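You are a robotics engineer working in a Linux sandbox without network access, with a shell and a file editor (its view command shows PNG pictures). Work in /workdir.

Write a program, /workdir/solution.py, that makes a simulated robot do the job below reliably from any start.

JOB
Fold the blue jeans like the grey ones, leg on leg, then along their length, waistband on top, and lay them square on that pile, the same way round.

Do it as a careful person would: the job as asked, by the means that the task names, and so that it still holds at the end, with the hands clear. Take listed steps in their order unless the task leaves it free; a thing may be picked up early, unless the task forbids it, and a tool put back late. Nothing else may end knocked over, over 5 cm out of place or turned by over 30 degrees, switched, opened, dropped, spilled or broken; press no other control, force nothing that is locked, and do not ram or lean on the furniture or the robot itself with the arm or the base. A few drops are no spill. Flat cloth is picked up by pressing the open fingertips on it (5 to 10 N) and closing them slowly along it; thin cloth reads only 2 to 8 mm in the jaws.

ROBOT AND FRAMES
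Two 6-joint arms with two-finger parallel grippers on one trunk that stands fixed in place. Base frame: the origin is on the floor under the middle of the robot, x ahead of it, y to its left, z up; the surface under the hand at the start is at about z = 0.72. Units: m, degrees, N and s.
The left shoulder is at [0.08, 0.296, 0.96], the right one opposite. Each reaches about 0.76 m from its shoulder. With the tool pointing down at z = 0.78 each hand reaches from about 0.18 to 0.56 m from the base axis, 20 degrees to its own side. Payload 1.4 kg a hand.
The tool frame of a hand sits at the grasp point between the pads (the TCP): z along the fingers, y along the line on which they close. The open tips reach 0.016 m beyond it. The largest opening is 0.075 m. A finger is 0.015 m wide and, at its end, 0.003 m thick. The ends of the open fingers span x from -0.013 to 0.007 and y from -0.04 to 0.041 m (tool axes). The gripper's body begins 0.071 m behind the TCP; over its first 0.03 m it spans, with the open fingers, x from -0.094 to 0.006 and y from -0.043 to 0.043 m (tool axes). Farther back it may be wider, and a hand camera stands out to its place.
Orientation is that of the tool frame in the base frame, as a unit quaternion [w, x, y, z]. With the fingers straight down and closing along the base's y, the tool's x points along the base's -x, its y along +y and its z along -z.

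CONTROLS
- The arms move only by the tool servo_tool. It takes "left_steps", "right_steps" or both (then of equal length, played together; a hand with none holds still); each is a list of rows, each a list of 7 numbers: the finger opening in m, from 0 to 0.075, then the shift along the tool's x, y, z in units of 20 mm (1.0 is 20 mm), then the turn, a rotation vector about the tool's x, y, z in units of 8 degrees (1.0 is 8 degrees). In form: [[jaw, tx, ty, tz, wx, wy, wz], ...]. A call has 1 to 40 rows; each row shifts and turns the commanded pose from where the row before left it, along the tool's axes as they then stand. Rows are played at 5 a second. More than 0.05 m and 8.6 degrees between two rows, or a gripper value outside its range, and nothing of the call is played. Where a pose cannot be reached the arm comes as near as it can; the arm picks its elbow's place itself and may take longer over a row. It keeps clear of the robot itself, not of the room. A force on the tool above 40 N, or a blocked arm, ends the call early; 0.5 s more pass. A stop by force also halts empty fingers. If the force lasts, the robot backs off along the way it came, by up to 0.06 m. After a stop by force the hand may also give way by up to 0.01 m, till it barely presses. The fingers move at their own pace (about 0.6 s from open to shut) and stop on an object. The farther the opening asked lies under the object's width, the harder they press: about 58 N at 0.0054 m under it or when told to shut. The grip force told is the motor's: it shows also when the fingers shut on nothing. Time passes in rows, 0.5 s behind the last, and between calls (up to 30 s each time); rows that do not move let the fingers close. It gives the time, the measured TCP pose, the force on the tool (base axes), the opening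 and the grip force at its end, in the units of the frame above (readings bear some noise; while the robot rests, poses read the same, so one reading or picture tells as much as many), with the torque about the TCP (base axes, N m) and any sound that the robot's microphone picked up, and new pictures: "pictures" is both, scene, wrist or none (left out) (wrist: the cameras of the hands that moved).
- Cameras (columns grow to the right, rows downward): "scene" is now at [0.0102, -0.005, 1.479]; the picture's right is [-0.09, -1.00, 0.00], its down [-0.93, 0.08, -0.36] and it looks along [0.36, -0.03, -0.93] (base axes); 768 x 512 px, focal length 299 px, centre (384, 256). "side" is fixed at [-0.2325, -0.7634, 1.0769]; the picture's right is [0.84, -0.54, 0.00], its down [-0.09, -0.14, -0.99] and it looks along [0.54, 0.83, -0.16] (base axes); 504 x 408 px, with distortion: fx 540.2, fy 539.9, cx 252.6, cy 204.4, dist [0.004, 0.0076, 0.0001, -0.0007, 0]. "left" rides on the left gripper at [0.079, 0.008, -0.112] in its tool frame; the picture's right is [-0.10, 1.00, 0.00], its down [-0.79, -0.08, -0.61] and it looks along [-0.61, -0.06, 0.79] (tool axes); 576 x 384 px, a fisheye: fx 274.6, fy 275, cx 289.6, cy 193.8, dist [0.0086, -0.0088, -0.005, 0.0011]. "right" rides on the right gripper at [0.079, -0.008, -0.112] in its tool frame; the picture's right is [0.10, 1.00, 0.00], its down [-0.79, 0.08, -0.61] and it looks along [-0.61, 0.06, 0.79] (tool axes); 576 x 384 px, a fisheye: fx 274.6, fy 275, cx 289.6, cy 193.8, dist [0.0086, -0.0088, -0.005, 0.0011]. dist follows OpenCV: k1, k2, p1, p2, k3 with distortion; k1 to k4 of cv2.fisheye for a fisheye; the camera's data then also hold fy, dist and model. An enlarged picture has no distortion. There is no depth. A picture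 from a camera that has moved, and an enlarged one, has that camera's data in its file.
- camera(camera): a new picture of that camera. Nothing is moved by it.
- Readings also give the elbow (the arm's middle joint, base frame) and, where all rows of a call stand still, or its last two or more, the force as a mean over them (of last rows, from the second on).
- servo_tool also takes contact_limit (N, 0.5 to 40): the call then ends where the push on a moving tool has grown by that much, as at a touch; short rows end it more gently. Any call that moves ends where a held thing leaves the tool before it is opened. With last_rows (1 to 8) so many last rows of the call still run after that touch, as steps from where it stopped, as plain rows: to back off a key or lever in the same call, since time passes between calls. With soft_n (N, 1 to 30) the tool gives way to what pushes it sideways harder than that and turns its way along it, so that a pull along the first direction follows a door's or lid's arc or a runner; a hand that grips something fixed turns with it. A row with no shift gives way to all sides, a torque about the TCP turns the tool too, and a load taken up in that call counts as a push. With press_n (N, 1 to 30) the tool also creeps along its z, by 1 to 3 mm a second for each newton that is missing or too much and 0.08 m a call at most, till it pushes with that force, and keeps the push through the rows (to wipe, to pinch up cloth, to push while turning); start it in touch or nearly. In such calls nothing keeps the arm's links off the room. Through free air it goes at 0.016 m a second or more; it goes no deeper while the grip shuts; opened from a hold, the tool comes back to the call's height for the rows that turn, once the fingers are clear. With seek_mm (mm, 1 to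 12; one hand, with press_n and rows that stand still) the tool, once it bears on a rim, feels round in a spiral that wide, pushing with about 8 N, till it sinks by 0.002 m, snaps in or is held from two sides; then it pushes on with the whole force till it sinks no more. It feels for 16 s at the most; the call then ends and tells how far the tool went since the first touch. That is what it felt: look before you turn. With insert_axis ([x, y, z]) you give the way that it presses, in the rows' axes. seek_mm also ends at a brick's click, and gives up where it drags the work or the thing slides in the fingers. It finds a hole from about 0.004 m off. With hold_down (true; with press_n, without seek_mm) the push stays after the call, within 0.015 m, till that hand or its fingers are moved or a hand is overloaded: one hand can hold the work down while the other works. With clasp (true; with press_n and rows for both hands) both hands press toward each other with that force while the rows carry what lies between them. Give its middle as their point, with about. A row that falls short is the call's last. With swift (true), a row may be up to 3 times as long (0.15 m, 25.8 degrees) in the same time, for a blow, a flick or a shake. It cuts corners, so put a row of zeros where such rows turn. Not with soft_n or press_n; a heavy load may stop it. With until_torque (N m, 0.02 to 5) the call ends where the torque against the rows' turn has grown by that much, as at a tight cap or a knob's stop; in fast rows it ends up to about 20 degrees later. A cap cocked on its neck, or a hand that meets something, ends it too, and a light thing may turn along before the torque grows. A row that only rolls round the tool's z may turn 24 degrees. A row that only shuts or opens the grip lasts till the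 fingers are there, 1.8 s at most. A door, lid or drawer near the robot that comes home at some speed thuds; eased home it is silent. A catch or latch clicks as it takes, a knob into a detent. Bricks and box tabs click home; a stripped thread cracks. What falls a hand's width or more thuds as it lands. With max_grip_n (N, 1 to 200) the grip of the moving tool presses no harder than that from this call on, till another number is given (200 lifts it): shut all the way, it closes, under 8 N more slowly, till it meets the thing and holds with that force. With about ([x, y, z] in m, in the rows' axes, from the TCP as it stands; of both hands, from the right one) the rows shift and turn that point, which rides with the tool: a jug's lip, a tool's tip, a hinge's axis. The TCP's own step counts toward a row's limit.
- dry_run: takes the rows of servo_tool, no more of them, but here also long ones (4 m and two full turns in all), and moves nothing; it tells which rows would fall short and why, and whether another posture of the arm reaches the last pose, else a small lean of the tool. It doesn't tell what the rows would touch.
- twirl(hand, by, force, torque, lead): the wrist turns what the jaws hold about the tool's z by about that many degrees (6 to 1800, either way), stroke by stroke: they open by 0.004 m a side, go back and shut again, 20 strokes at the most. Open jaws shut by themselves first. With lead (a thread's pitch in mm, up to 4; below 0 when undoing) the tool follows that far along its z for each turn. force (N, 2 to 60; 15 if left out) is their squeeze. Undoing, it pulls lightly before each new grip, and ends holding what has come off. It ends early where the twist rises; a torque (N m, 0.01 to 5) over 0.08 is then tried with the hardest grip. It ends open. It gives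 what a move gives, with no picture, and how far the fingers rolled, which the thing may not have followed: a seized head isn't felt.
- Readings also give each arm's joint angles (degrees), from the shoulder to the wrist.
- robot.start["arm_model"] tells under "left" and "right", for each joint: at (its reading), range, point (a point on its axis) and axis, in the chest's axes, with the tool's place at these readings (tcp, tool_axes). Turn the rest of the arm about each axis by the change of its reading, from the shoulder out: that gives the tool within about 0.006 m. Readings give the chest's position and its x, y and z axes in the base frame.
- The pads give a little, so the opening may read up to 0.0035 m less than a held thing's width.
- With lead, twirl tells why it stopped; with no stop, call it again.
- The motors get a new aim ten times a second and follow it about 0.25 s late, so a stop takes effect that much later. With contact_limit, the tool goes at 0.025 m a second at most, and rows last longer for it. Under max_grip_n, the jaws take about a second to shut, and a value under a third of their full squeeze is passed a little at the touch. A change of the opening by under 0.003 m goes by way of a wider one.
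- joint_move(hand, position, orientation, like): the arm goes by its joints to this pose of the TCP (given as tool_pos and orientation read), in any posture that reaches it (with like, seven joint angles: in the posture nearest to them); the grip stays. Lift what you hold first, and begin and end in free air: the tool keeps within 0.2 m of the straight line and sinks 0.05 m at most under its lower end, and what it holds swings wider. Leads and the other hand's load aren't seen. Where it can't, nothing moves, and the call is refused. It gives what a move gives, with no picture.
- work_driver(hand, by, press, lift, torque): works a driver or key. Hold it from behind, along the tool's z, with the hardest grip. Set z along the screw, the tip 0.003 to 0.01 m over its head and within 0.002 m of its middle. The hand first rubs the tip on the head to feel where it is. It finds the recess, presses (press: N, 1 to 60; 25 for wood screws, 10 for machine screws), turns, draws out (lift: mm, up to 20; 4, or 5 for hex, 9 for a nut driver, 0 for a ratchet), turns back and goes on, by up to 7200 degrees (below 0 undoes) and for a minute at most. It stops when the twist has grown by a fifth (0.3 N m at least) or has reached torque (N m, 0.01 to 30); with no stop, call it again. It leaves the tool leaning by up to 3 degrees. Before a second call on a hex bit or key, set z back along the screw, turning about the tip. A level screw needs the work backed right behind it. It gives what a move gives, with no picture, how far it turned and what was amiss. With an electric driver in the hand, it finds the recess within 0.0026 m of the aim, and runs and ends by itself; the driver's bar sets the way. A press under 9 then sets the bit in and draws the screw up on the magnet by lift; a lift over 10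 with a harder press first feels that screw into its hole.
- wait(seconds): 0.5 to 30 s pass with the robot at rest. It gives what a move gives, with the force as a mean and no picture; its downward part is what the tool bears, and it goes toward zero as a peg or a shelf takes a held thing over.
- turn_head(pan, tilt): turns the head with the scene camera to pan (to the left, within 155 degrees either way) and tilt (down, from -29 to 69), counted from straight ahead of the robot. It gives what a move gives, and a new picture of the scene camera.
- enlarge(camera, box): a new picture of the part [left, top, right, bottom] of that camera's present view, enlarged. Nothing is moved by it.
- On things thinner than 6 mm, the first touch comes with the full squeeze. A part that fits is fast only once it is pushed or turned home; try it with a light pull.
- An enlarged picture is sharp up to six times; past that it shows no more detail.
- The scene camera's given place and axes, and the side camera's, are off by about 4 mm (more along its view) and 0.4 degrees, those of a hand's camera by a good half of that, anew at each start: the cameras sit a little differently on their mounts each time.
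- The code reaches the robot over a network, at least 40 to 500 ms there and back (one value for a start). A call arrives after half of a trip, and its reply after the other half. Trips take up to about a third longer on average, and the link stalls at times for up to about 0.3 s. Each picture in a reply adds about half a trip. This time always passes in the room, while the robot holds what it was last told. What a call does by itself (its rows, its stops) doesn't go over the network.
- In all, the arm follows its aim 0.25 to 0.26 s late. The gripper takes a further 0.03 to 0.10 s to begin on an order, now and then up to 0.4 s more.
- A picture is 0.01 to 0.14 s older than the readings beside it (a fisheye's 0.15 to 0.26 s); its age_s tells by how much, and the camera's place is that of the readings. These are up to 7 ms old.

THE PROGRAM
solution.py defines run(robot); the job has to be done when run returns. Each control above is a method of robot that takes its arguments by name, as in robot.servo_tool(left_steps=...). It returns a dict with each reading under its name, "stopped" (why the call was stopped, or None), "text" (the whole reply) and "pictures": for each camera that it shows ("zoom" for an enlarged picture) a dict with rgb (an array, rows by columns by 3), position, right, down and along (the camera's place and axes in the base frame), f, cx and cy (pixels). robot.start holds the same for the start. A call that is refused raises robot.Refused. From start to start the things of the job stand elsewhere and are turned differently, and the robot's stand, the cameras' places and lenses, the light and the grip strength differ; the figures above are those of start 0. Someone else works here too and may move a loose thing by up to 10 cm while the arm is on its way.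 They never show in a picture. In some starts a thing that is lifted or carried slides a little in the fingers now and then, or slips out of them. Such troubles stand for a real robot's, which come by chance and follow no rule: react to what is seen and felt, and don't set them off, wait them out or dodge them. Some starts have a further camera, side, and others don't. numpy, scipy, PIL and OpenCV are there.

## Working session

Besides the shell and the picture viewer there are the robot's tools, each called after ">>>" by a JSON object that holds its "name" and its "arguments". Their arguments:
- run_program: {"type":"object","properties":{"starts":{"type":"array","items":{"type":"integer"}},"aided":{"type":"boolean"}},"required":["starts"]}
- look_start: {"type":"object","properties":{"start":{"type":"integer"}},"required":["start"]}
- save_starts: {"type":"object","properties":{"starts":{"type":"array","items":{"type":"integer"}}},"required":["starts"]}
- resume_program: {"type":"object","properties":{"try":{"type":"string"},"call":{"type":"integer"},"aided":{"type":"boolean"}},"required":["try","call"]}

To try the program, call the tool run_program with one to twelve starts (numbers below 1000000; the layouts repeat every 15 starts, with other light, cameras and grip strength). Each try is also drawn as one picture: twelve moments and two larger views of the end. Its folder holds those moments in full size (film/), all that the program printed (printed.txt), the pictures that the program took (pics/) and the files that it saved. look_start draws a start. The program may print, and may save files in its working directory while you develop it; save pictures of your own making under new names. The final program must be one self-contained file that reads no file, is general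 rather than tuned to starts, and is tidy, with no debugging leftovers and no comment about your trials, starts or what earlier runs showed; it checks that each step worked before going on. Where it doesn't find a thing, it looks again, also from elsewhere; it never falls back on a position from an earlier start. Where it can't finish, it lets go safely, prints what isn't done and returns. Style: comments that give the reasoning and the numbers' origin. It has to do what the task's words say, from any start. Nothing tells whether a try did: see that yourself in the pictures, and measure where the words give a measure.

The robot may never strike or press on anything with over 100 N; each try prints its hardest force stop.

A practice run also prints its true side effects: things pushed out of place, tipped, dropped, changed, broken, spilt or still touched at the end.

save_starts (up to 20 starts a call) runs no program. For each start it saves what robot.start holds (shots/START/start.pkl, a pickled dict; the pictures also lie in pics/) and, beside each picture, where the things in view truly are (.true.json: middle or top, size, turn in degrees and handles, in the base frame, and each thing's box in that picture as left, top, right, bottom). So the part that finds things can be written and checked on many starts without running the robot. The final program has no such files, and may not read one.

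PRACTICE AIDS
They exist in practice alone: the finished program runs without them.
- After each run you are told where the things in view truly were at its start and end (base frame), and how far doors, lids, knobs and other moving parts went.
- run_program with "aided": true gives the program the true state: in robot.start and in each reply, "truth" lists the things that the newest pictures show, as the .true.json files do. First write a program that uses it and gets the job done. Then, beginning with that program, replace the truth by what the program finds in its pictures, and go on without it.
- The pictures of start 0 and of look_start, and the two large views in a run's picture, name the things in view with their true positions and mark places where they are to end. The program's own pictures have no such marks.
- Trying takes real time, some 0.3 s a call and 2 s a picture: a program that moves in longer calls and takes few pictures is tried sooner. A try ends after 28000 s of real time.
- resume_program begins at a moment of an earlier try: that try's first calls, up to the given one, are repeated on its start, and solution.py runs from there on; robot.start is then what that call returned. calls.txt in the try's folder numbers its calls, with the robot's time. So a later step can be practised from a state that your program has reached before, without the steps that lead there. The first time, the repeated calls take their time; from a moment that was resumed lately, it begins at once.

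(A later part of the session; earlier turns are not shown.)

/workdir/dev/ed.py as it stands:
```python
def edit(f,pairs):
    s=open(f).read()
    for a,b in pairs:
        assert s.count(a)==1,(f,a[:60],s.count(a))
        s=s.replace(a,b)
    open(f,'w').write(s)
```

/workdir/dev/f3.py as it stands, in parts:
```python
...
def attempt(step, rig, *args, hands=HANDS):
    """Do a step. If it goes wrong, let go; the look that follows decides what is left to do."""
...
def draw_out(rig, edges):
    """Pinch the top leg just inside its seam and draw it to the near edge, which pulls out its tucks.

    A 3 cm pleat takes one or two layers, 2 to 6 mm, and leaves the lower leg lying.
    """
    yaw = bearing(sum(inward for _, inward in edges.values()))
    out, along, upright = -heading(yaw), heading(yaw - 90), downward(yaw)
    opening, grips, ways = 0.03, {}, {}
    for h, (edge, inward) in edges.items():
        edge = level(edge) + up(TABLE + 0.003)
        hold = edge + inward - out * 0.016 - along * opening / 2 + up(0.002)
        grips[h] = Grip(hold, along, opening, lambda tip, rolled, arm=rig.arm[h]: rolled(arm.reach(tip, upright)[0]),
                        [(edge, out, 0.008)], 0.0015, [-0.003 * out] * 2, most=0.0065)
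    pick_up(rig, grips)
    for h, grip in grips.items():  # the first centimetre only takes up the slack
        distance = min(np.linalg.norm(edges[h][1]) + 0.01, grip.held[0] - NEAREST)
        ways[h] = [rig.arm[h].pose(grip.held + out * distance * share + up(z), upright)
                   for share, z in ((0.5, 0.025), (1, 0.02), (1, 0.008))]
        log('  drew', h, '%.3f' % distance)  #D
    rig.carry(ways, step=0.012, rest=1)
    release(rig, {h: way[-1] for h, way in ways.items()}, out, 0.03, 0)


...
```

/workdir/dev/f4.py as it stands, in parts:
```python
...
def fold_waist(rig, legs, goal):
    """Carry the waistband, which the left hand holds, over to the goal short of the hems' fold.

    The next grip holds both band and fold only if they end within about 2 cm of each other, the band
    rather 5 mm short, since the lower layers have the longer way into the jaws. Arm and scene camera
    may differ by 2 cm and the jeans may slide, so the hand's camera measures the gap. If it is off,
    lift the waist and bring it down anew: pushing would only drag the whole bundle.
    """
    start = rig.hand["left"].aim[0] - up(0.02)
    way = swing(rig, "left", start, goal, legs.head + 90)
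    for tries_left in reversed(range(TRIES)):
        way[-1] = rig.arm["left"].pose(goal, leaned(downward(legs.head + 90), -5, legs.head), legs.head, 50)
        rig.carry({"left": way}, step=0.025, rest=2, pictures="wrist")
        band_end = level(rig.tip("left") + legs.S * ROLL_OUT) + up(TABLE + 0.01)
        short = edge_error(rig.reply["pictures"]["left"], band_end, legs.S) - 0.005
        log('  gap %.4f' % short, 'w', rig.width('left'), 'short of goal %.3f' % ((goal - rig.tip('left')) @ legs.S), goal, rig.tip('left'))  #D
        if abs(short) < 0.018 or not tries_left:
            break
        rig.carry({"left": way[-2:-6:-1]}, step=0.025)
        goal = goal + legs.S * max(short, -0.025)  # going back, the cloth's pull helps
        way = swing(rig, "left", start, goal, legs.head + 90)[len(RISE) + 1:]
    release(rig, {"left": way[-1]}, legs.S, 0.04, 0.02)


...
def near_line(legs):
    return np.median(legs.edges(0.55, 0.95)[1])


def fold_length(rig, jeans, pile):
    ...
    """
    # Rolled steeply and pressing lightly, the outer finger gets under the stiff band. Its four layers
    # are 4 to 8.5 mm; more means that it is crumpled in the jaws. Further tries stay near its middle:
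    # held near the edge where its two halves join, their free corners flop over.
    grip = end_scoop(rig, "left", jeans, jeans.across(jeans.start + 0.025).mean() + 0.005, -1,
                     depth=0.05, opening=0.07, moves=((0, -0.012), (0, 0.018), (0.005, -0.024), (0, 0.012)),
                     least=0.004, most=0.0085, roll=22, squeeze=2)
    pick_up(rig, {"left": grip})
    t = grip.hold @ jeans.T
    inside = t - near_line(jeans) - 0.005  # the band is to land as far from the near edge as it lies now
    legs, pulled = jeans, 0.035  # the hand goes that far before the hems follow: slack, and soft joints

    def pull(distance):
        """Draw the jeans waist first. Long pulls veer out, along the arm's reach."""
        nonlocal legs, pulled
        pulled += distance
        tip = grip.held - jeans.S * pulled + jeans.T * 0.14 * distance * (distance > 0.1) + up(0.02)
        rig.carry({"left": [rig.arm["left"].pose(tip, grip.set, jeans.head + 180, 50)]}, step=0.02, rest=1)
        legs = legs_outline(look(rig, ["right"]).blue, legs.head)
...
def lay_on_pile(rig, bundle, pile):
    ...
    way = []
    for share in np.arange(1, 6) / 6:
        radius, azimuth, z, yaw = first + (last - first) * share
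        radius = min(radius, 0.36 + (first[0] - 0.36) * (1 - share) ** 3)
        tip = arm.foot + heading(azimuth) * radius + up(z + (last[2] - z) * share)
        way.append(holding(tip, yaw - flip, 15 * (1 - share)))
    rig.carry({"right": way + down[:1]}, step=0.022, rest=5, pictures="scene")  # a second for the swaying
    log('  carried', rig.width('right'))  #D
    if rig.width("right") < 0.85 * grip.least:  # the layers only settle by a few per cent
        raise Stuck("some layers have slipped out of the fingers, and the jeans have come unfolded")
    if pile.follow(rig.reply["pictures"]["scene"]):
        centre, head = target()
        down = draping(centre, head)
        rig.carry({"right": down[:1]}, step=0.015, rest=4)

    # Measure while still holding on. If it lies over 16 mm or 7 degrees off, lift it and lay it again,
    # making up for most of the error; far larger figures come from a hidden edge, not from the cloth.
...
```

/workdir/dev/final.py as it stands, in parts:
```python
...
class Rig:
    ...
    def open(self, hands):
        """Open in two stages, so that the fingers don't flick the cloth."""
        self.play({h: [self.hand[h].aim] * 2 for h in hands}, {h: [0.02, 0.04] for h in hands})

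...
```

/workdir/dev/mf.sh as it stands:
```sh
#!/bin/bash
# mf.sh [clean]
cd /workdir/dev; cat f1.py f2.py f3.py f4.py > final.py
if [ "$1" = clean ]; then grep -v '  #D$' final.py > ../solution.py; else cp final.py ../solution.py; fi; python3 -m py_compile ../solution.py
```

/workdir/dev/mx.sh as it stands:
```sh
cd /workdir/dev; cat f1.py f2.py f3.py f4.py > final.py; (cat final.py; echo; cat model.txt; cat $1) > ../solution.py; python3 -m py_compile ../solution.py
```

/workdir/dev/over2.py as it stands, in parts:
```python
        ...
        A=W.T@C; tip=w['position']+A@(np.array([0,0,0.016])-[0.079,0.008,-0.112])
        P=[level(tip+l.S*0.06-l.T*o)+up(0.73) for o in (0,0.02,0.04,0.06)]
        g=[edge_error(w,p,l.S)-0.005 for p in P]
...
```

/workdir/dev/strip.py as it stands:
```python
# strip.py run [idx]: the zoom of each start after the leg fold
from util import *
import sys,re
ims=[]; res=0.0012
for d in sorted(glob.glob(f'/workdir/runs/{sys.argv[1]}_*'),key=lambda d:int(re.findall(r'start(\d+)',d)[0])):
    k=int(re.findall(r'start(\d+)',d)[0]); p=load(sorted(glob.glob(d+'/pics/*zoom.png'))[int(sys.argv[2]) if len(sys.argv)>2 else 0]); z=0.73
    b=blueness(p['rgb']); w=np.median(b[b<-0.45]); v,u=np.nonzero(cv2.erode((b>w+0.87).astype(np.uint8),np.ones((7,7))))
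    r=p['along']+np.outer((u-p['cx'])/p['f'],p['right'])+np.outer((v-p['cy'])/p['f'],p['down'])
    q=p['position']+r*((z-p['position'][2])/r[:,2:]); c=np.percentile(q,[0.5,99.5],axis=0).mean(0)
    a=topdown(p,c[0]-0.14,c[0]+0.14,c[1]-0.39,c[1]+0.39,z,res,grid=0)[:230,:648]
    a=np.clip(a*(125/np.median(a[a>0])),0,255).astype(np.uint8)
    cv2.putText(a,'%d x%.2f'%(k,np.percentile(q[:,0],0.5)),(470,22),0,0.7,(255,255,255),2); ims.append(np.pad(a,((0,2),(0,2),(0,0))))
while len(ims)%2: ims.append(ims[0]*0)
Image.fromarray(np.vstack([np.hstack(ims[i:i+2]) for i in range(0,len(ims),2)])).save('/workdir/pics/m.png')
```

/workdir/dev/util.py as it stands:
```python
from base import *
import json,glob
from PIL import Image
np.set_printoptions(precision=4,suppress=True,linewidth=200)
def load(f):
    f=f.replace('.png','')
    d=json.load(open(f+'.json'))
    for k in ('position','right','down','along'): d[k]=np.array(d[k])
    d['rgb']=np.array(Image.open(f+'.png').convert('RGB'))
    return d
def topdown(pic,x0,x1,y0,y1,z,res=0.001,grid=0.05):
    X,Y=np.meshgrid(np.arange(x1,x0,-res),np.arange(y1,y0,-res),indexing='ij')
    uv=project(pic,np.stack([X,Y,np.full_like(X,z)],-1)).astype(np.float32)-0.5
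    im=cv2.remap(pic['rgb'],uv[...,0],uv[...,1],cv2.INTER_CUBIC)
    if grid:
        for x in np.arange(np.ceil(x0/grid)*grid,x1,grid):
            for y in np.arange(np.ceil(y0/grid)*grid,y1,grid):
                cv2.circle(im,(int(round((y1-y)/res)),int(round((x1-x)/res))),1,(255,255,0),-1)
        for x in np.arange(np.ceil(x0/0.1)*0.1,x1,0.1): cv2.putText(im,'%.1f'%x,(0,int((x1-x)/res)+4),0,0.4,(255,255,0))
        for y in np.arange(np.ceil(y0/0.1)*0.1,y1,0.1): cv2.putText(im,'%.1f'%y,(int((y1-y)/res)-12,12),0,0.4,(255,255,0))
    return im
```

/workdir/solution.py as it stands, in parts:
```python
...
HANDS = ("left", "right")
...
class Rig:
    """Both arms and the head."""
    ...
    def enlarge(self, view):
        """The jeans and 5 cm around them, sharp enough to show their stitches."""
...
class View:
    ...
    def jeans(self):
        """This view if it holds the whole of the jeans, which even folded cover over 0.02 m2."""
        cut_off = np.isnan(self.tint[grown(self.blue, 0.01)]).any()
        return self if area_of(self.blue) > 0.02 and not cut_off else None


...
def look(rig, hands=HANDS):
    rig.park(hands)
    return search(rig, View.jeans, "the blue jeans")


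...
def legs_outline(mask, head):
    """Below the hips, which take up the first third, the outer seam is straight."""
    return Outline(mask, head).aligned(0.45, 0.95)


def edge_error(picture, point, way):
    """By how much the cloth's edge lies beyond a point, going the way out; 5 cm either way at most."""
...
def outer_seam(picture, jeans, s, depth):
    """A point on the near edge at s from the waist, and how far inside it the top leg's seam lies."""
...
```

View /workdir/pics/m.png

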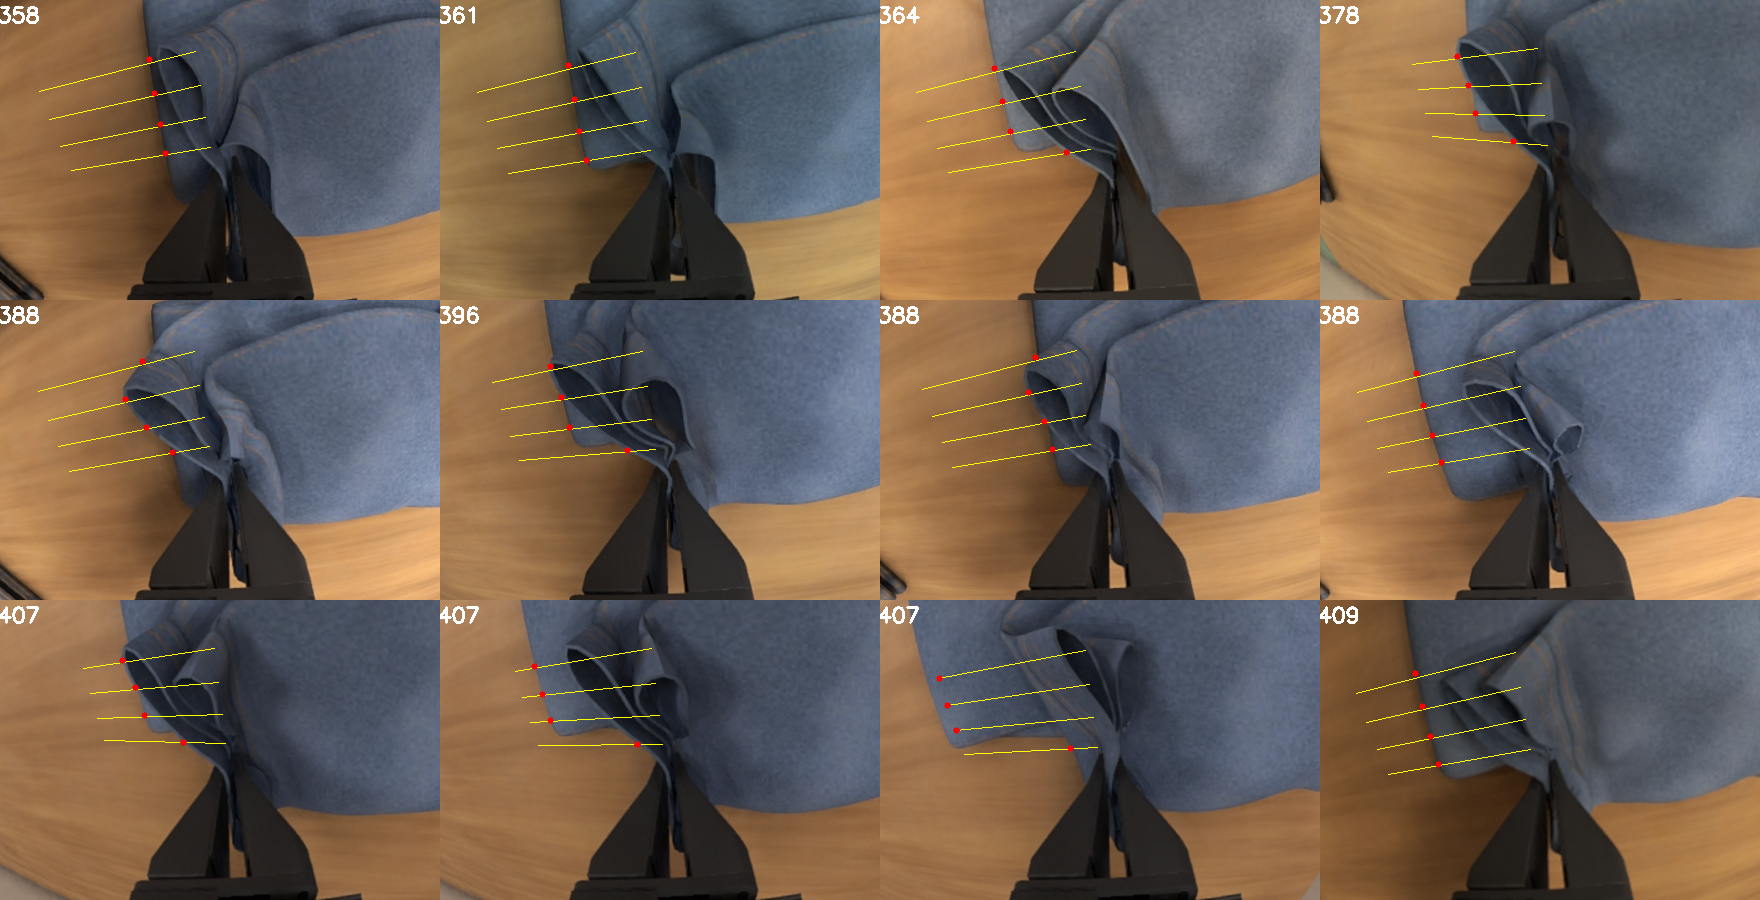

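```bash
cd /workdir/dev; python3 - <<'E'
from ed import edit
edit('f4.py',[
("""        short = edge_error(rig.reply["pictures"]["left"], band_end, legs.S) - 0.005
""","""        # The fold lies on the fingers' near side. The band's flap may cover it in places, which only adds.
        short = min(edge_error(rig.reply["pictures"]["left"], band_end - legs.T * aside, legs.S)
                    for aside in (0.02, 0.045, 0.07)) - 0.005
"""),
("goal = goal + legs.S * max(short, -0.025)  # going back, the cloth's pull helps","goal = goal + legs.S * short"),
("""    t = grip.hold @ jeans.T
    inside = t - near_line(jeans) - 0.005  # the band is to land as far from the near edge as it lies now
""","""    # The grip is to land as far from the near edge as it lies now, but on the calf, which is 14 cm wide.
    inside = min(grip.hold @ jeans.T - near_line(jeans) - 0.005, 0.13)
"""),
("# the layers only settle by a few per cent","# less than the layers can settle to under their weight"),
])
E
sed -i 's/for o in (0,0.02,0.04,0.06)/for o in (0,0.02,0.045,0.07)/' over2.py; python3 over2.py | awk '{sub(/tip.*/,""); printf "%s |", $0} NR%3==0{print ""}'; ./mf.sh clean; awk 'length>120' ../solution.py; sed -n '/^def fold_waist/,/^def wrist_plan/p' ../solution.py; sed -n '/^def fold_length/,/^def checked/p' ../solution.py | grep -n '\bt\b'; mkdir -p bak66; cp f?.py bak66; cp ../solution.py bak66/clean66.py
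```

```text
047 345 [ 7  5  2 -1]  |047 347 [ 2  1  0 -1]  |047 348 [12 10  6  3]  |
047 349 [-15 -16 -17 -19]  |047 350 [40 39 37 36]  |047 350 [-12 -11 -14 -16]  |
047 351 [-4 -4 -6 -7]  |047 352 [-22 -24 -24 -26]  |047 353 [ 5  2 -1 -5]  |
047 354 [-12 -15 -18 -23]  |047 355 [24 23 22 20]  |047 355 [-2 -3 -4 -6]  |
047 356 [-1 -1  0  0]  |047 357 [-2 -4 -6 -8]  |052 358 [-26 -27 -29 -30]  |
052 359 [-10  -9  -8  -7]  |052 360 [10  9  7  6]  |052 361 [-14 -14 -17 -18]  |
052 362 [9 9 8 8]  |052 363 [18 17 13 10]  |052 363 [ -4  -4  -1 -12]  |
052 364 [-40  -9  -9 -10]  |052 365 [43 42 41 39]  |052 365 [-1  5 19  3]  |
052 366 [5 5 5 5]  |052 367 [-21 -12  -5 -18]  |052 368 [21 18 13  7]  |
052 368 [ -1  -5 -10 -15]  |052 369 [ -6  -8 -11 -15]  |054 370 [ 9 10  9  7]  |
054 371 [-4 13 19  5]  |054 372 [-13  -7  -8 -10]  |054 373 [-28 -23 -16 -32]  |
054 374 [-6 -6 -6 -5]  |054 375 [12 11  9  7]  |054 376 [ -9 -11 -11 -15]  |
054 377 [18 19 18 18]  |054 377 [-6 -6 -7 -8]  |054 378 [-30  -4  -2  -2]  |
054 379 [ -8 -10 -11 -13]  |054 380 [29 29 27 26]  |054 380 [ 3  2  1 -1]  |
054 381 [-1 -1 -2 -3]  |060 382 [-12 -13 -16 -18]  |060 383 [13  9  3 -4]  |
060 384 [ -8 -10 -14 -18]  |060 385 [6 7 6 5]  |060 388 [-31 -19 -11 -34]  |
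060 389 [-7 -7 -7 -8]  |060 390 [8 7 6 4]  |060 391 [-10 -11  -8 -16]  |
060 392 [8 8 8 8]  |060 396 [-37  -3  -1  -4]  |060 405 [ 3  3  1 -1]  |
060 406 [ -8 -10 -12 -16]  |065 388 [-30 -29 -23 -34]  |065 388 [4 4 3 2]  |
065 407 [-25   0   5   3]  |065 407 [-38  25  26  26]  |065 407 [-38  45  45  45]  |
065 408 [22 20 18 14]  |065 408 [-2 -3 -5 -9]  |065 409 [6 5 3 1]  |
065 410 [36 35 34 33]  |065 410 [3 3 2 1]  |065 411 [10 10 10  9]  |
065 413 [15 11  7  3]  |065 416 [-6 -5 -5 -5]  |065 417 [-11  -5  -8 -11]  |
065 418 [-16 -12 -13 -13]  |065 420 [8 7 5 2]  |065 421 [-4 -5 -7 -8]  |
def fold_waist(rig, legs, goal):
    """Carry the waistband, which the left hand holds, over to the goal short of the hems' fold.

    The next grip holds both band and fold only if they end within about 2 cm of each other, the band
    rather 5 mm short, since the lower layers have the longer way into the jaws. Arm and scene camera
    may differ by 2 cm and the jeans may slide, so the hand's camera measures the gap. If it is off,
    lift the waist and bring it down anew: pushing would only drag the whole bundle.
    """
    start = rig.hand["left"].aim[0] - up(0.02)
    way = swing(rig, "left", start, goal, legs.head + 90)
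    for tries_left in reversed(range(TRIES)):
        way[-1] = rig.arm["left"].pose(goal, leaned(downward(legs.head + 90), -5, legs.head), legs.head, 50)
        rig.carry({"left": way}, step=0.025, rest=2, pictures="wrist")
        band_end = level(rig.tip("left") + legs.S * ROLL_OUT) + up(TABLE + 0.01)
        # The fold lies on the fingers' near side. The band's flap may cover it in places, which only adds.
        short = min(edge_error(rig.reply["pictures"]["left"], band_end - legs.T * aside, legs.S)
                    for aside in (0.02, 0.045, 0.07)) - 0.005
        if abs(short) < 0.018 or not tries_left:
            break
        rig.carry({"left": way[-2:-6:-1]}, step=0.025)
        goal = goal + legs.S * short
        way = swing(rig, "left", start, goal, legs.head + 90)[len(RISE) + 1:]
    release(rig, {"left": way[-1]}, legs.S, 0.04, 0.02)


def wrist_plan(rig, end, head, pile):
44:            raise Stuck("the hems can't be folded in")
```

>>> {"name": "run_program", "arguments": {"starts": [422,423,424,425,426,427,428,429,430,431,432,433]}}

```text
start 422: the program ran to its end; ended at 213 s after 86 calls; force stops 0; side effects: none; picture: runs/066_start422/film.png
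truly, at the start (base frame, m): blue jeans middle [0.452, -0.154, 0.724]; folded grey jeans middle [0.398, -0.686, 0.76], turned -96.0 degrees; folded grey jeans middle [0.406, -0.686, 0.733], turned -98.0 degrees
truly, at the end (base frame, m): blue jeans middle [0.408, -0.691, 0.787]; folded grey jeans middle [0.399, -0.686, 0.76], turned -96.0 degrees; folded grey jeans middle [0.406, -0.686, 0.733], turned -98.0 degrees
Done: the jeans lie on the pile, 11 mm and 5 degrees off it.

start 423: the program ran to its end; ended at 258 s after 123 calls; force stops 0; side effects: none; picture: runs/066_start423/film.png
truly, at the start (base frame, m): blue jeans middle [0.487, 0.023, 0.724]
truly, at the end (base frame, m): blue jeans middle [0.413, -0.528, 0.788]; folded grey jeans middle [0.409, -0.523, 0.76], turned -92.0 degrees; folded grey jeans middle [0.417, -0.522, 0.733], turned -95.0 degrees
Looking again: the fingers get no good grip on the cloth
Done: the jeans lie on the pile, 6 mm and 1 degrees off it.

start 424: the program ran to its end; ended at 222 s after 79 calls; force stops 0; side effects: none; picture: runs/066_start424/film.png
truly, at the start (base frame, m): blue jeans middle [0.452, 0.129, 0.724]; folded grey jeans middle [0.423, -0.394, 0.76], turned -100.0 degrees
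truly, at the end (base frame, m): blue jeans middle [0.42, -0.403, 0.788]; gold baseball topper middle [0.226, -0.846, 0.763], turned 45.0 degrees; gold acorn nut middle [0.322, -0.842, 0.74], turned 45.0 degrees; folded grey jeans middle [0.424, -0.394, 0.76], turned -100.0 degrees
Done: the jeans lie on the pile, 7 mm and 4 degrees off it.

start 425: the program ran to its end; ended at 233 s after 99 calls; force stops 0; side effects: none; picture: runs/066_start425/film.png
truly, at the start (base frame, m): blue jeans middle [0.417, -0.048, 0.724]; folded grey jeans middle [0.375, -0.574, 0.76], turned -112.0 degrees; folded grey jeans middle [0.383, -0.576, 0.733], turned -115.0 degrees
truly, at the end (base frame, m): blue jeans middle [0.374, -0.573, 0.788]; folded grey jeans middle [0.376, -0.574, 0.76], turned -112.0 degrees; folded grey jeans middle [0.384, -0.576, 0.733], turned -115.0 degrees
Done: the jeans lie on the pile, 0 mm and 0 degrees off it.

start 426: the program ran to its end; ended at 179 s after 67 calls; force stops 0; side effects: none; picture: runs/066_start426/film.png
truly, at the start (base frame, m): blue jeans middle [0.452, -0.012, 0.724]; folded grey jeans middle [0.413, -0.549, 0.76], turned -87.0 degrees
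truly, at the end (base frame, m): blue jeans middle [0.422, -0.555, 0.789]; folded grey jeans middle [0.414, -0.549, 0.76], turned -87.0 degrees; folded grey jeans middle [0.422, -0.548, 0.733], turned -89.0 degrees
Done: the jeans lie on the pile, 9 mm and 2 degrees off it.

start 427: the program ran to its end; ended at 178 s after 71 calls; force stops 0; side effects: none; picture: runs/066_start427/film.png
truly, at the start (base frame, m): blue jeans middle [0.417, -0.048, 0.724]; folded grey jeans middle [0.364, -0.58, 0.76], turned -100.0 degrees; folded grey jeans middle [0.372, -0.581, 0.733], turned -103.0 degrees
truly, at the end (base frame, m): blue jeans middle [0.361, -0.574, 0.788]; folded grey jeans middle [0.364, -0.581, 0.76], turned -100.0 degrees; folded grey jeans middle [0.372, -0.581, 0.733], turned -103.0 degrees
Done: the jeans lie on the pile, 11 mm and 2 degrees off it.

start 428: the program ran to its end; ended at 171 s after 70 calls; force stops 0; side effects: none; picture: runs/066_start428/film.png
truly, at the start (base frame, m): blue jeans middle [0.523, 0.059, 0.724]
truly, at the end (base frame, m): blue jeans middle [0.5, -0.447, 0.788]; gold baseball topper middle [0.297, -0.917, 0.763], turned 45.0 degrees
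Done: the jeans lie on the pile, 9 mm and 2 degrees off it.

start 429: the program ran to its end; ended at 252 s after 106 calls; force stops 0; side effects: none; picture: runs/066_start429/film.png
truly, at the start (base frame, m): blue jeans middle [0.452, -0.012, 0.724]
truly, at the end (base frame, m): blue jeans middle [0.382, -0.562, 0.788]; folded grey jeans middle [0.381, -0.554, 0.76], turned -91.0 degrees; folded grey jeans middle [0.389, -0.553, 0.733], turned -94.0 degrees
Looking again: the fingers get no good grip on the cloth
Done: the jeans lie on the pile, 14 mm and 1 degrees off it.

start 430: the program ran to its end; ended at 199 s after 74 calls; force stops 0; side effects: none; picture: runs/066_start430/film.png
truly, at the start (base frame, m): blue jeans middle [0.417, 0.023, 0.724]
truly, at the end (base frame, m): blue jeans middle [0.4, -0.496, 0.788]; folded grey jeans middle [0.405, -0.506, 0.76], turned -108.0 degrees; folded grey jeans middle [0.413, -0.507, 0.733], turned -111.0 degrees; gold baseball topper middle [0.191, -0.952, 0.763], turned 45.0 degrees
Done: the jeans lie on the pile, 10 mm and 3 degrees off it.

start 431: the program ran to its end; ended at 203 s after 75 calls; force stops 0; side effects: none; picture: runs/066_start431/film.png
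truly, at the start (base frame, m): blue jeans middle [0.487, 0.023, 0.724]; folded grey jeans middle [0.466, -0.465, 0.76], turned -111.0 degrees; folded grey jeans middle [0.473, -0.467, 0.733], turned -114.0 degrees
truly, at the end (base frame, m): blue jeans middle [0.461, -0.465, 0.788]; folded grey jeans middle [0.466, -0.465, 0.76], turned -111.0 degrees
Done: the jeans lie on the pile, 7 mm and 3 degrees off it.

start 432: the program ran to its end; ended at 157 s after 66 calls; force stops 0; side effects: none; picture: runs/066_start432/film.png
truly, at the start (base frame, m): blue jeans middle [0.417, 0.023, 0.724]; folded grey jeans middle [0.393, -0.493, 0.76], turned -94.0 degrees
truly, at the end (base frame, m): blue jeans middle [0.396, -0.496, 0.788]; folded grey jeans middle [0.393, -0.493, 0.76], turned -94.0 degrees; folded grey jeans middle [0.402, -0.493, 0.733], turned -97.0 degrees; gold baseball topper middle [0.191, -0.952, 0.763], turned 45.0 degrees
Done: the jeans lie on the pile, 3 mm and 1 degrees off it.

start 433: the program ran to its end; ended at 170 s after 71 calls; force stops 0; side effects: none; picture: runs/066_start433/film.png
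truly, at the start (base frame, m): blue jeans middle [0.417, 0.023, 0.724]; folded grey jeans middle [0.382, -0.49, 0.76], turned -81.0 degrees
truly, at the end (base frame, m): blue jeans middle [0.386, -0.486, 0.788]; folded grey jeans middle [0.382, -0.49, 0.76], turned -81.0 degrees; folded grey jeans middle [0.39, -0.488, 0.733], turned -83.0 degrees
Done: the jeans lie on the pile, 14 mm and 2 degrees off it.
```

```bash
cd /workdir/dev; python3 fin.py 066; cp ../pics/m.png ../pics/m1.png; python3 strip.py 066 -3; cp ../pics/m.png ../pics/m2.png
```

```text
(no output)
```

View /workdir/pics/m1.png

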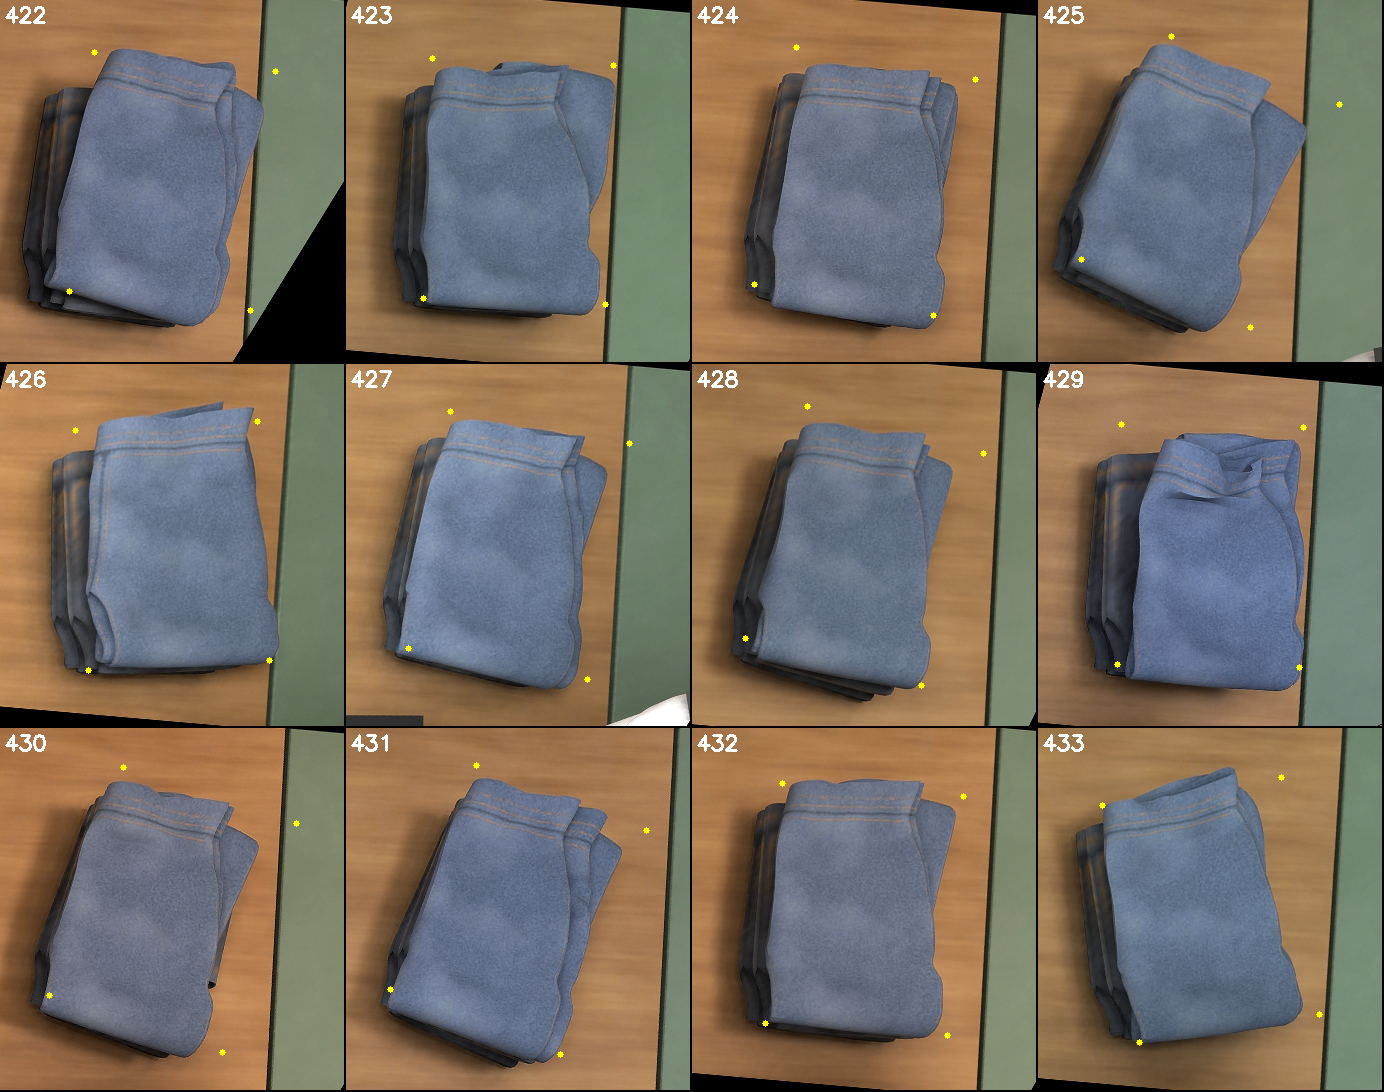

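```bash
cd /workdir/runs; for s in 423 429 425; do ls 066_start$s/pics/*.png | xargs -n1 basename | sed 's/.png//' | tr '\n' ' '; echo; echo; done
```

```text
000_left 000_right 000_scene 000_side 002_scene 003_scene 004_scene 008_left 008_right 010_left 010_right 017_left 019_left 023_scene 034_scene 035_zoom 039_left 039_right 041_left 041_right 048_left 048_right 054_left 054_right 063_scene 064_zoom 068_left 068_right 070_left 070_right 077_left 085_scene 086_zoom 092_scene 093_zoom 094_scene 097_left 100_left 106_right 112_right 114_right 122_scene 124_scene 125_left 129_scene 130_zoom 131_scene 134_right 136_right 141_scene 142_scene 145_scene 148_scene 149_zoom 

000_left 000_right 000_scene 000_side 002_scene 003_scene 004_scene 008_left 008_right 010_left 010_right 014_scene 025_scene 026_zoom 030_left 030_right 032_left 032_right 039_right 045_right 055_scene 056_zoom 060_left 060_right 062_left 062_right 071_scene 072_zoom 079_scene 080_zoom 081_scene 084_left 087_left 093_right 101_scene 103_scene 104_left 107_left 111_scene 112_zoom 113_scene 116_right 119_right 121_right 126_scene 127_scene 128_scene 131_scene 132_zoom 

000_left 000_right 000_scene 000_side 002_scene 003_scene 004_scene 008_left 008_right 010_left 010_right 013_left 019_right 022_right 026_scene 037_scene 038_zoom 042_left 044_left 051_left 059_scene 060_zoom 067_scene 068_zoom 069_scene 072_left 075_left 080_scene 083_right 086_right 094_scene 095_left 098_left 102_scene 103_zoom 104_scene 107_right 109_right 114_scene 115_scene 118_scene 121_scene 122_zoom 
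```

View /workdir/pics/m2.png

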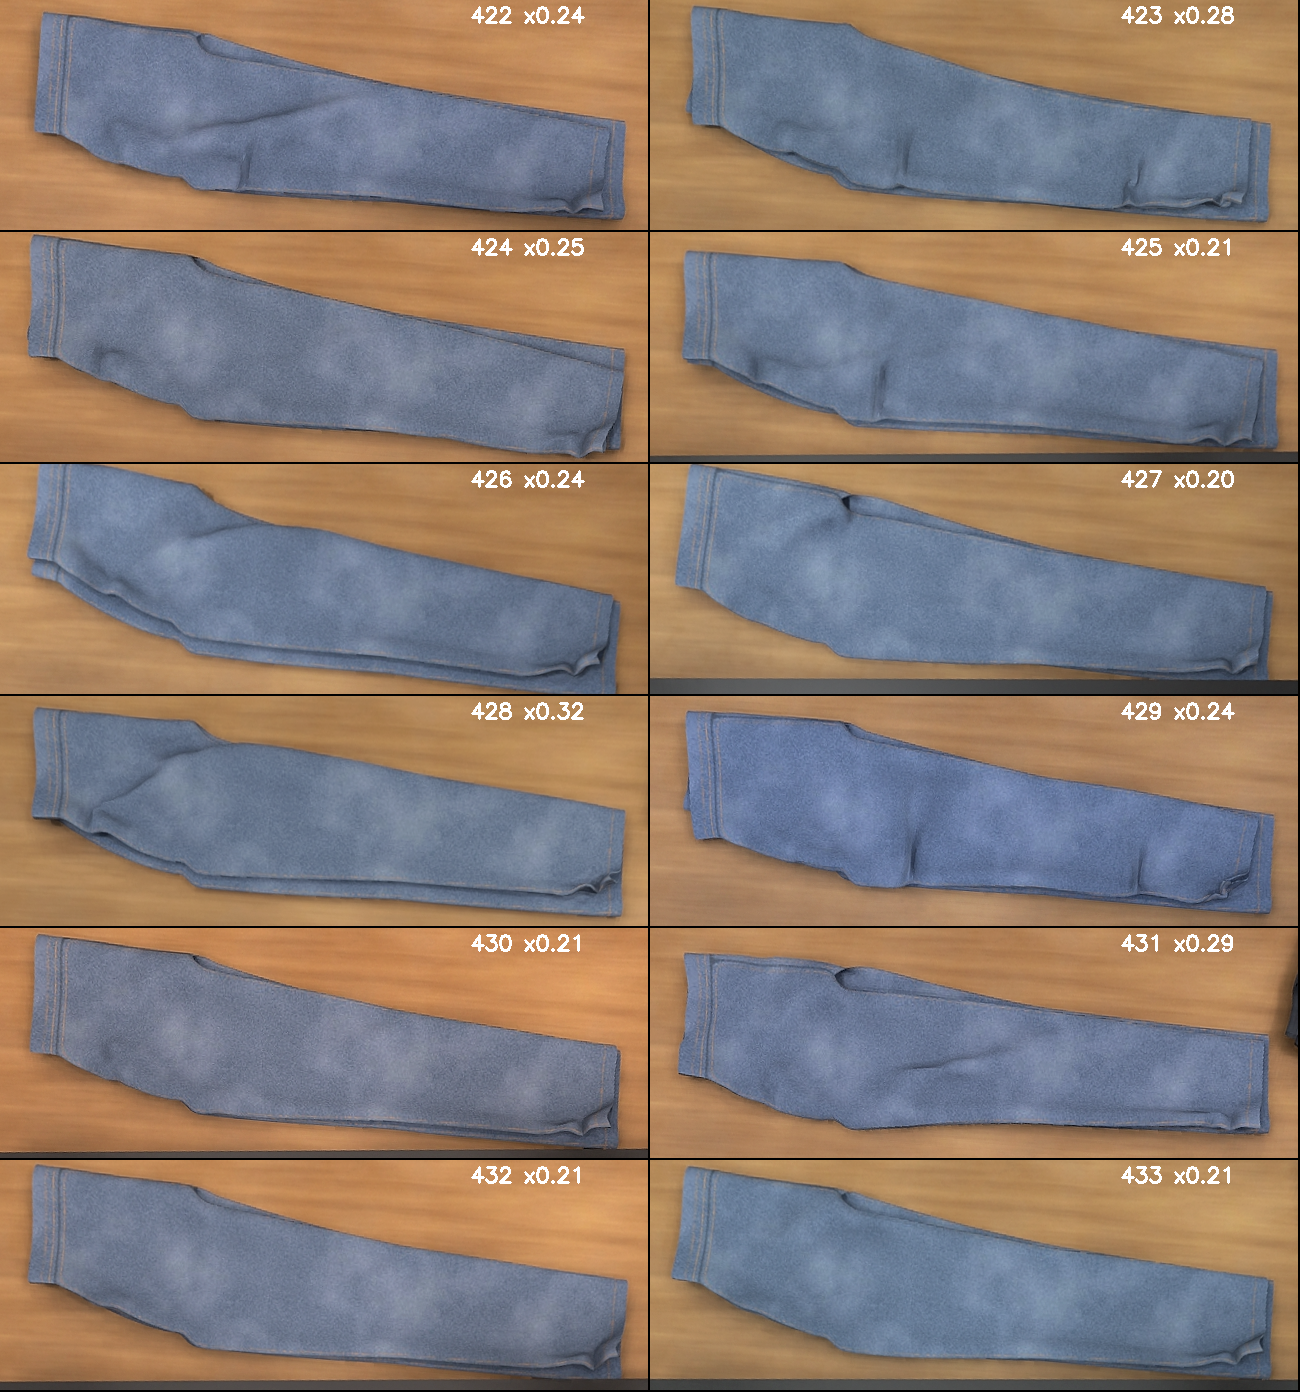

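```bash
cd /workdir/runs; for d in 052* 053* 060* 065*; do o=$(awk '/drewshort/{f=1} /drewpinched/{f=0} f&&/ w |settle/{sub(/ t [0-9.]*$/,""); sub(/trim/,"tr"); sub(/  settle/,""); printf "%s", $0}' $d/log.txt); [ -n "$o" ] && echo "$d $o"; done; sed -n 22,40p 066_start429/calls.txt | tr '\n' ';'
```

```text
053_start337  r [-0.009] F [ 1.2 -1.7 11.7] tr 0.0 r [-0.002] F [ 0.5  0.3 10.6] tr 1.2  w ['right'] [0.0003] r [-0.0015] F [ 0.  -2.1 13.1] tr 0.3 r [-0.0005] F [ 1.   0.7 10.3] tr 1.9  w ['right'] [0.0023]
053_start340  l [-0.011] F [-0.3 -0.6  8.5] tr 0.0 l [-0.001] F [1.2 0.1 9.2] tr 1.2  w ['left'] [0.0021]
053_start361  l [-0.0195] F [ 0.4 -0.2 10.3] tr 0.0 r [-0.0125] F [-1.  -1.6 11. ] tr 0.0 l [-0.002] F [-0.5 -0.3 10.3] tr 1.0 r [-0.0035] F [-1.3 -1.2 10.9] tr 1.0  w ['left', 'right'] [0.     0.0001] l [-0.0025] F [-1.1  1.  10.2] tr 2.2 r [-0.0055] F [-2.   1.6 10.8] tr 2.0  w ['left', 'right'] [0.0021 0.0001] r [-0.0045] F [ 0.2  0.2 10.5] tr 2.0  w ['right'] [0.0026]
053_start363  l [-0.011] F [ 0.2 -0.3  6. ] tr 0.0 l [-0.002] F [ 1.8 -1.6  7.6] tr -0.8  w ['left'] [0.0001] l [-0.0025] F [ 0.5 -0.3  7.1] tr -0.6  w ['left'] [0.0019]
060_start392  l [-0.014] F [ 2.1 -1.4 11. ] tr 0.0 r [-0.021] F [ 0.5 -1.6  6.6] tr 0.0 l [-0.0045] F [ 0.4 -0.6  9.7] tr -0.5 r [-0.0045] F [-0.1  0.6  7.9] tr 0.4  w ['left', 'right'] [0.0021 0.    ] r [-0.0065] F [-0.6 -0.4  7.1] tr -0.1  w ['right'] [0.0002] r [-0.0055] F [ 0.  -0.2  6.5] tr -0.4  w ['right'] [0.0028]
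060_start396  l [-0.0045] F [ 0.8 -0.1  9.7] tr 0.0  w ['left'] [0.0022]
065_start408  l [-0.015] F [-1.1 -0.1  6.8] tr 0.0 r [-0.0155] F [-0.7 -0.3  8.4] tr 0.0 l [-0.001] F [-1.6  0.6  8.1] tr 0.2 r [-0.003] F [0.7 2.3 8.8] tr -0.3  w ['left', 'right'] [0.0013 0.    ] l [-0.003] F [-0.8 -0.5  8.1] tr -0.5 r [-0.002] F [ 0.3 -0.1  9.5] tr -1.2  w ['left', 'right'] [0.002  0.0022]
065_start410  l [-0.002] F [ 0.   0.1 10. ] tr 0.0  w ['left'] [0.0006] l [-0.005] F [ 0.3 -1.1  9. ] tr -0.6 l [0.0005] F [ 0.7 -0.5 11.1] tr 0.9  w ['left'] [0.] l [0.002] F [-1.5  0.4  9. ] tr 1.2  w ['left'] [0.0017]
22 45.6 s servo_tool;23 49.0 s servo_tool;24 51.1 s servo_tool;25 52.9 s servo_tool;26 55.0 s servo_tool;27 57.3 s servo_tool;28 59.2 s servo_tool;29 60.5 s servo_tool;30 61.9 s servo_tool;31 63.9 s servo_tool;32 66.1 s servo_tool;33 67.5 s servo_tool;34 69.0 s servo_tool;35 70.4 s servo_tool;36 72.5 s servo_tool;37 74.6 s servo_tool;38 76.0 s servo_tool;39 76.9 s servo_tool;40 78.4 s servo_tool;
```

```bash
cd /workdir/dev; grep -n enlarge ../runs/066_start423/calls.txt ../runs/066_start429/calls.txt ../runs/065_start410/calls.txt| head -20; cat > x4.py <<'E'

def run(robot):
    robot.start['arm_model']=MODEL
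    rig=Rig(robot); rig.parked=set(HANDS)
    for i in range(2):
        view=look(rig); o=legs_outline(view.blue,-92); z=rig.enlarge(view)
        e={'left':outer_seam(z,o,0.27,0.08),'right':outer_seam(z,o,0.54,0.11)}
        if i==0: attempt(draw_out,rig,{h:(s[0],s[1]*o.T) for h,s in e.items() if s[1]>0.02})
E
sed -i 's/opening, grips, ways = 0.03, {}, {}/opening, grips, ways = 0.038, {}, {}/' f3.py; bash mx.sh x4.py; grep -n 'opening, grips, ways' ../solution.py
```

```text
../runs/066_start423/calls.txt:28:28 54.5 s enlarge
../runs/066_start423/calls.txt:51:51 93.6 s enlarge
../runs/066_start423/calls.txt:68:68 125.3 s enlarge
../runs/066_start423/calls.txt:74:74 138.3 s enlarge
../runs/066_start423/calls.txt:105:105 205.9 s enlarge
../runs/066_start423/calls.txt:123:123 258.1 s enlarge
../runs/066_start429/calls.txt:21:21 43.1 s enlarge
../runs/066_start429/calls.txt:44:44 85.1 s enlarge
../runs/066_start429/calls.txt:56:56 110.5 s enlarge
../runs/066_start429/calls.txt:62:62 128.2 s enlarge
../runs/066_start429/calls.txt:88:88 198.9 s enlarge
../runs/066_start429/calls.txt:106:106 251.5 s enlarge
../runs/065_start410/calls.txt:28:28 53.4 s enlarge
../runs/065_start410/calls.txt:50:50 92.5 s enlarge
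../runs/065_start410/calls.txt:56:56 109.6 s enlarge
../runs/065_start410/calls.txt:87:87 192.1 s enlarge
../runs/065_start410/calls.txt:102:102 230.2 s enlarge
1033:    opening, grips, ways = 0.038, {}, {}
```

>>> {"name": "resume_program", "arguments": {"try": "066_start429", "call": 21}}

```text
start 429: the program ran to its end; ended at 91 s after 28 calls; force stops 0; side effects: none; picture: runs/067_start429/film.png
truly, at the start (base frame, m): blue jeans middle [0.452, -0.012, 0.724]
truly, at the end (base frame, m): blue jeans middle [0.345, -0.005, 0.727]; folded grey jeans middle [0.381, -0.554, 0.76], turned -91.0 degrees; folded grey jeans middle [0.389, -0.553, 0.733], turned -94.0 degrees
Looking again: the fingers get no good grip on the cloth
```

>>> {"name": "resume_program", "arguments": {"try": "066_start423", "call": 28}}

```text
start 423: the program ran to its end; ended at 80 s after 15 calls; force stops 0; side effects: none; picture: runs/068_start423/film.png
truly, at the start (base frame, m): blue jeans middle [0.487, 0.023, 0.724]
truly, at the end (base frame, m): blue jeans middle [0.375, 0.03, 0.727]; folded grey jeans middle [0.408, -0.523, 0.76], turned -92.0 degrees; folded grey jeans middle [0.416, -0.522, 0.733], turned -95.0 degrees
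```

>>> {"name": "resume_program", "arguments": {"try": "054_start377", "call": 27}}

```text
start 377: the program ran to its end; ended at 121 s after 26 calls; force stops 0; side effects: none; picture: runs/069_start377/film.png
truly, at the start (base frame, m): blue jeans middle [0.452, -0.154, 0.724]
truly, at the end (base frame, m): blue jeans middle [0.346, -0.139, 0.728]; folded grey jeans middle [0.398, -0.686, 0.76], turned -96.0 degrees; folded grey jeans middle [0.406, -0.686, 0.733], turned -98.0 degrees
Looking again: the fingers get no good grip on the cloth
```

```bash
cd /workdir/runs; grep -h ' w \|seam\|AGAIN' 06[789]*/log.txt; python3 - <<'E'
from PIL import Image
import numpy as np,glob
rows=[]
for r in ('067','068','069'):
    fs=sorted(glob.glob(f'{r}*/pics/*_zoom.png'))[-2:]
    rows.append(np.hstack([np.array(Image.open(f).convert('RGB').resize((768,512)))[120:400] for f in fs]))
Image.fromarray(np.vstack(rows)).save('/workdir/pics/m.png')
E
```

```text
  seam 0.27: 31 mm, 82
  seam 0.54: 34 mm, 125
  w ['left', 'right'] [0.0025 0.0003] t 64.3
  w ['right'] [0.] t 73.2
  w ['right'] [0.0009] t 81.9
AGAIN draw_out the fingers get no good grip on the cloth
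  seam 0.27: 27 mm, 57
  seam 0.54: 30 mm, 119
  seam 0.27: 48 mm, 88
  seam 0.54: 39 mm, 106
  w ['left', 'right'] [0.0019 0.0022] t 70.5
  seam 0.27: 5 mm, 20
  seam 0.54: 4 mm, 18
  seam 0.27: 42 mm, 101
  seam 0.54: 41 mm, 69
  w ['left', 'right'] [0.0031 0.0003] t 88.2
  w ['right'] [0.] t 98.6
  w ['right'] [0.] t 108.9
AGAIN draw_out the fingers get no good grip on the cloth
  seam 0.27: 46 mm, 43
  seam 0.54: 37 mm, 94
```

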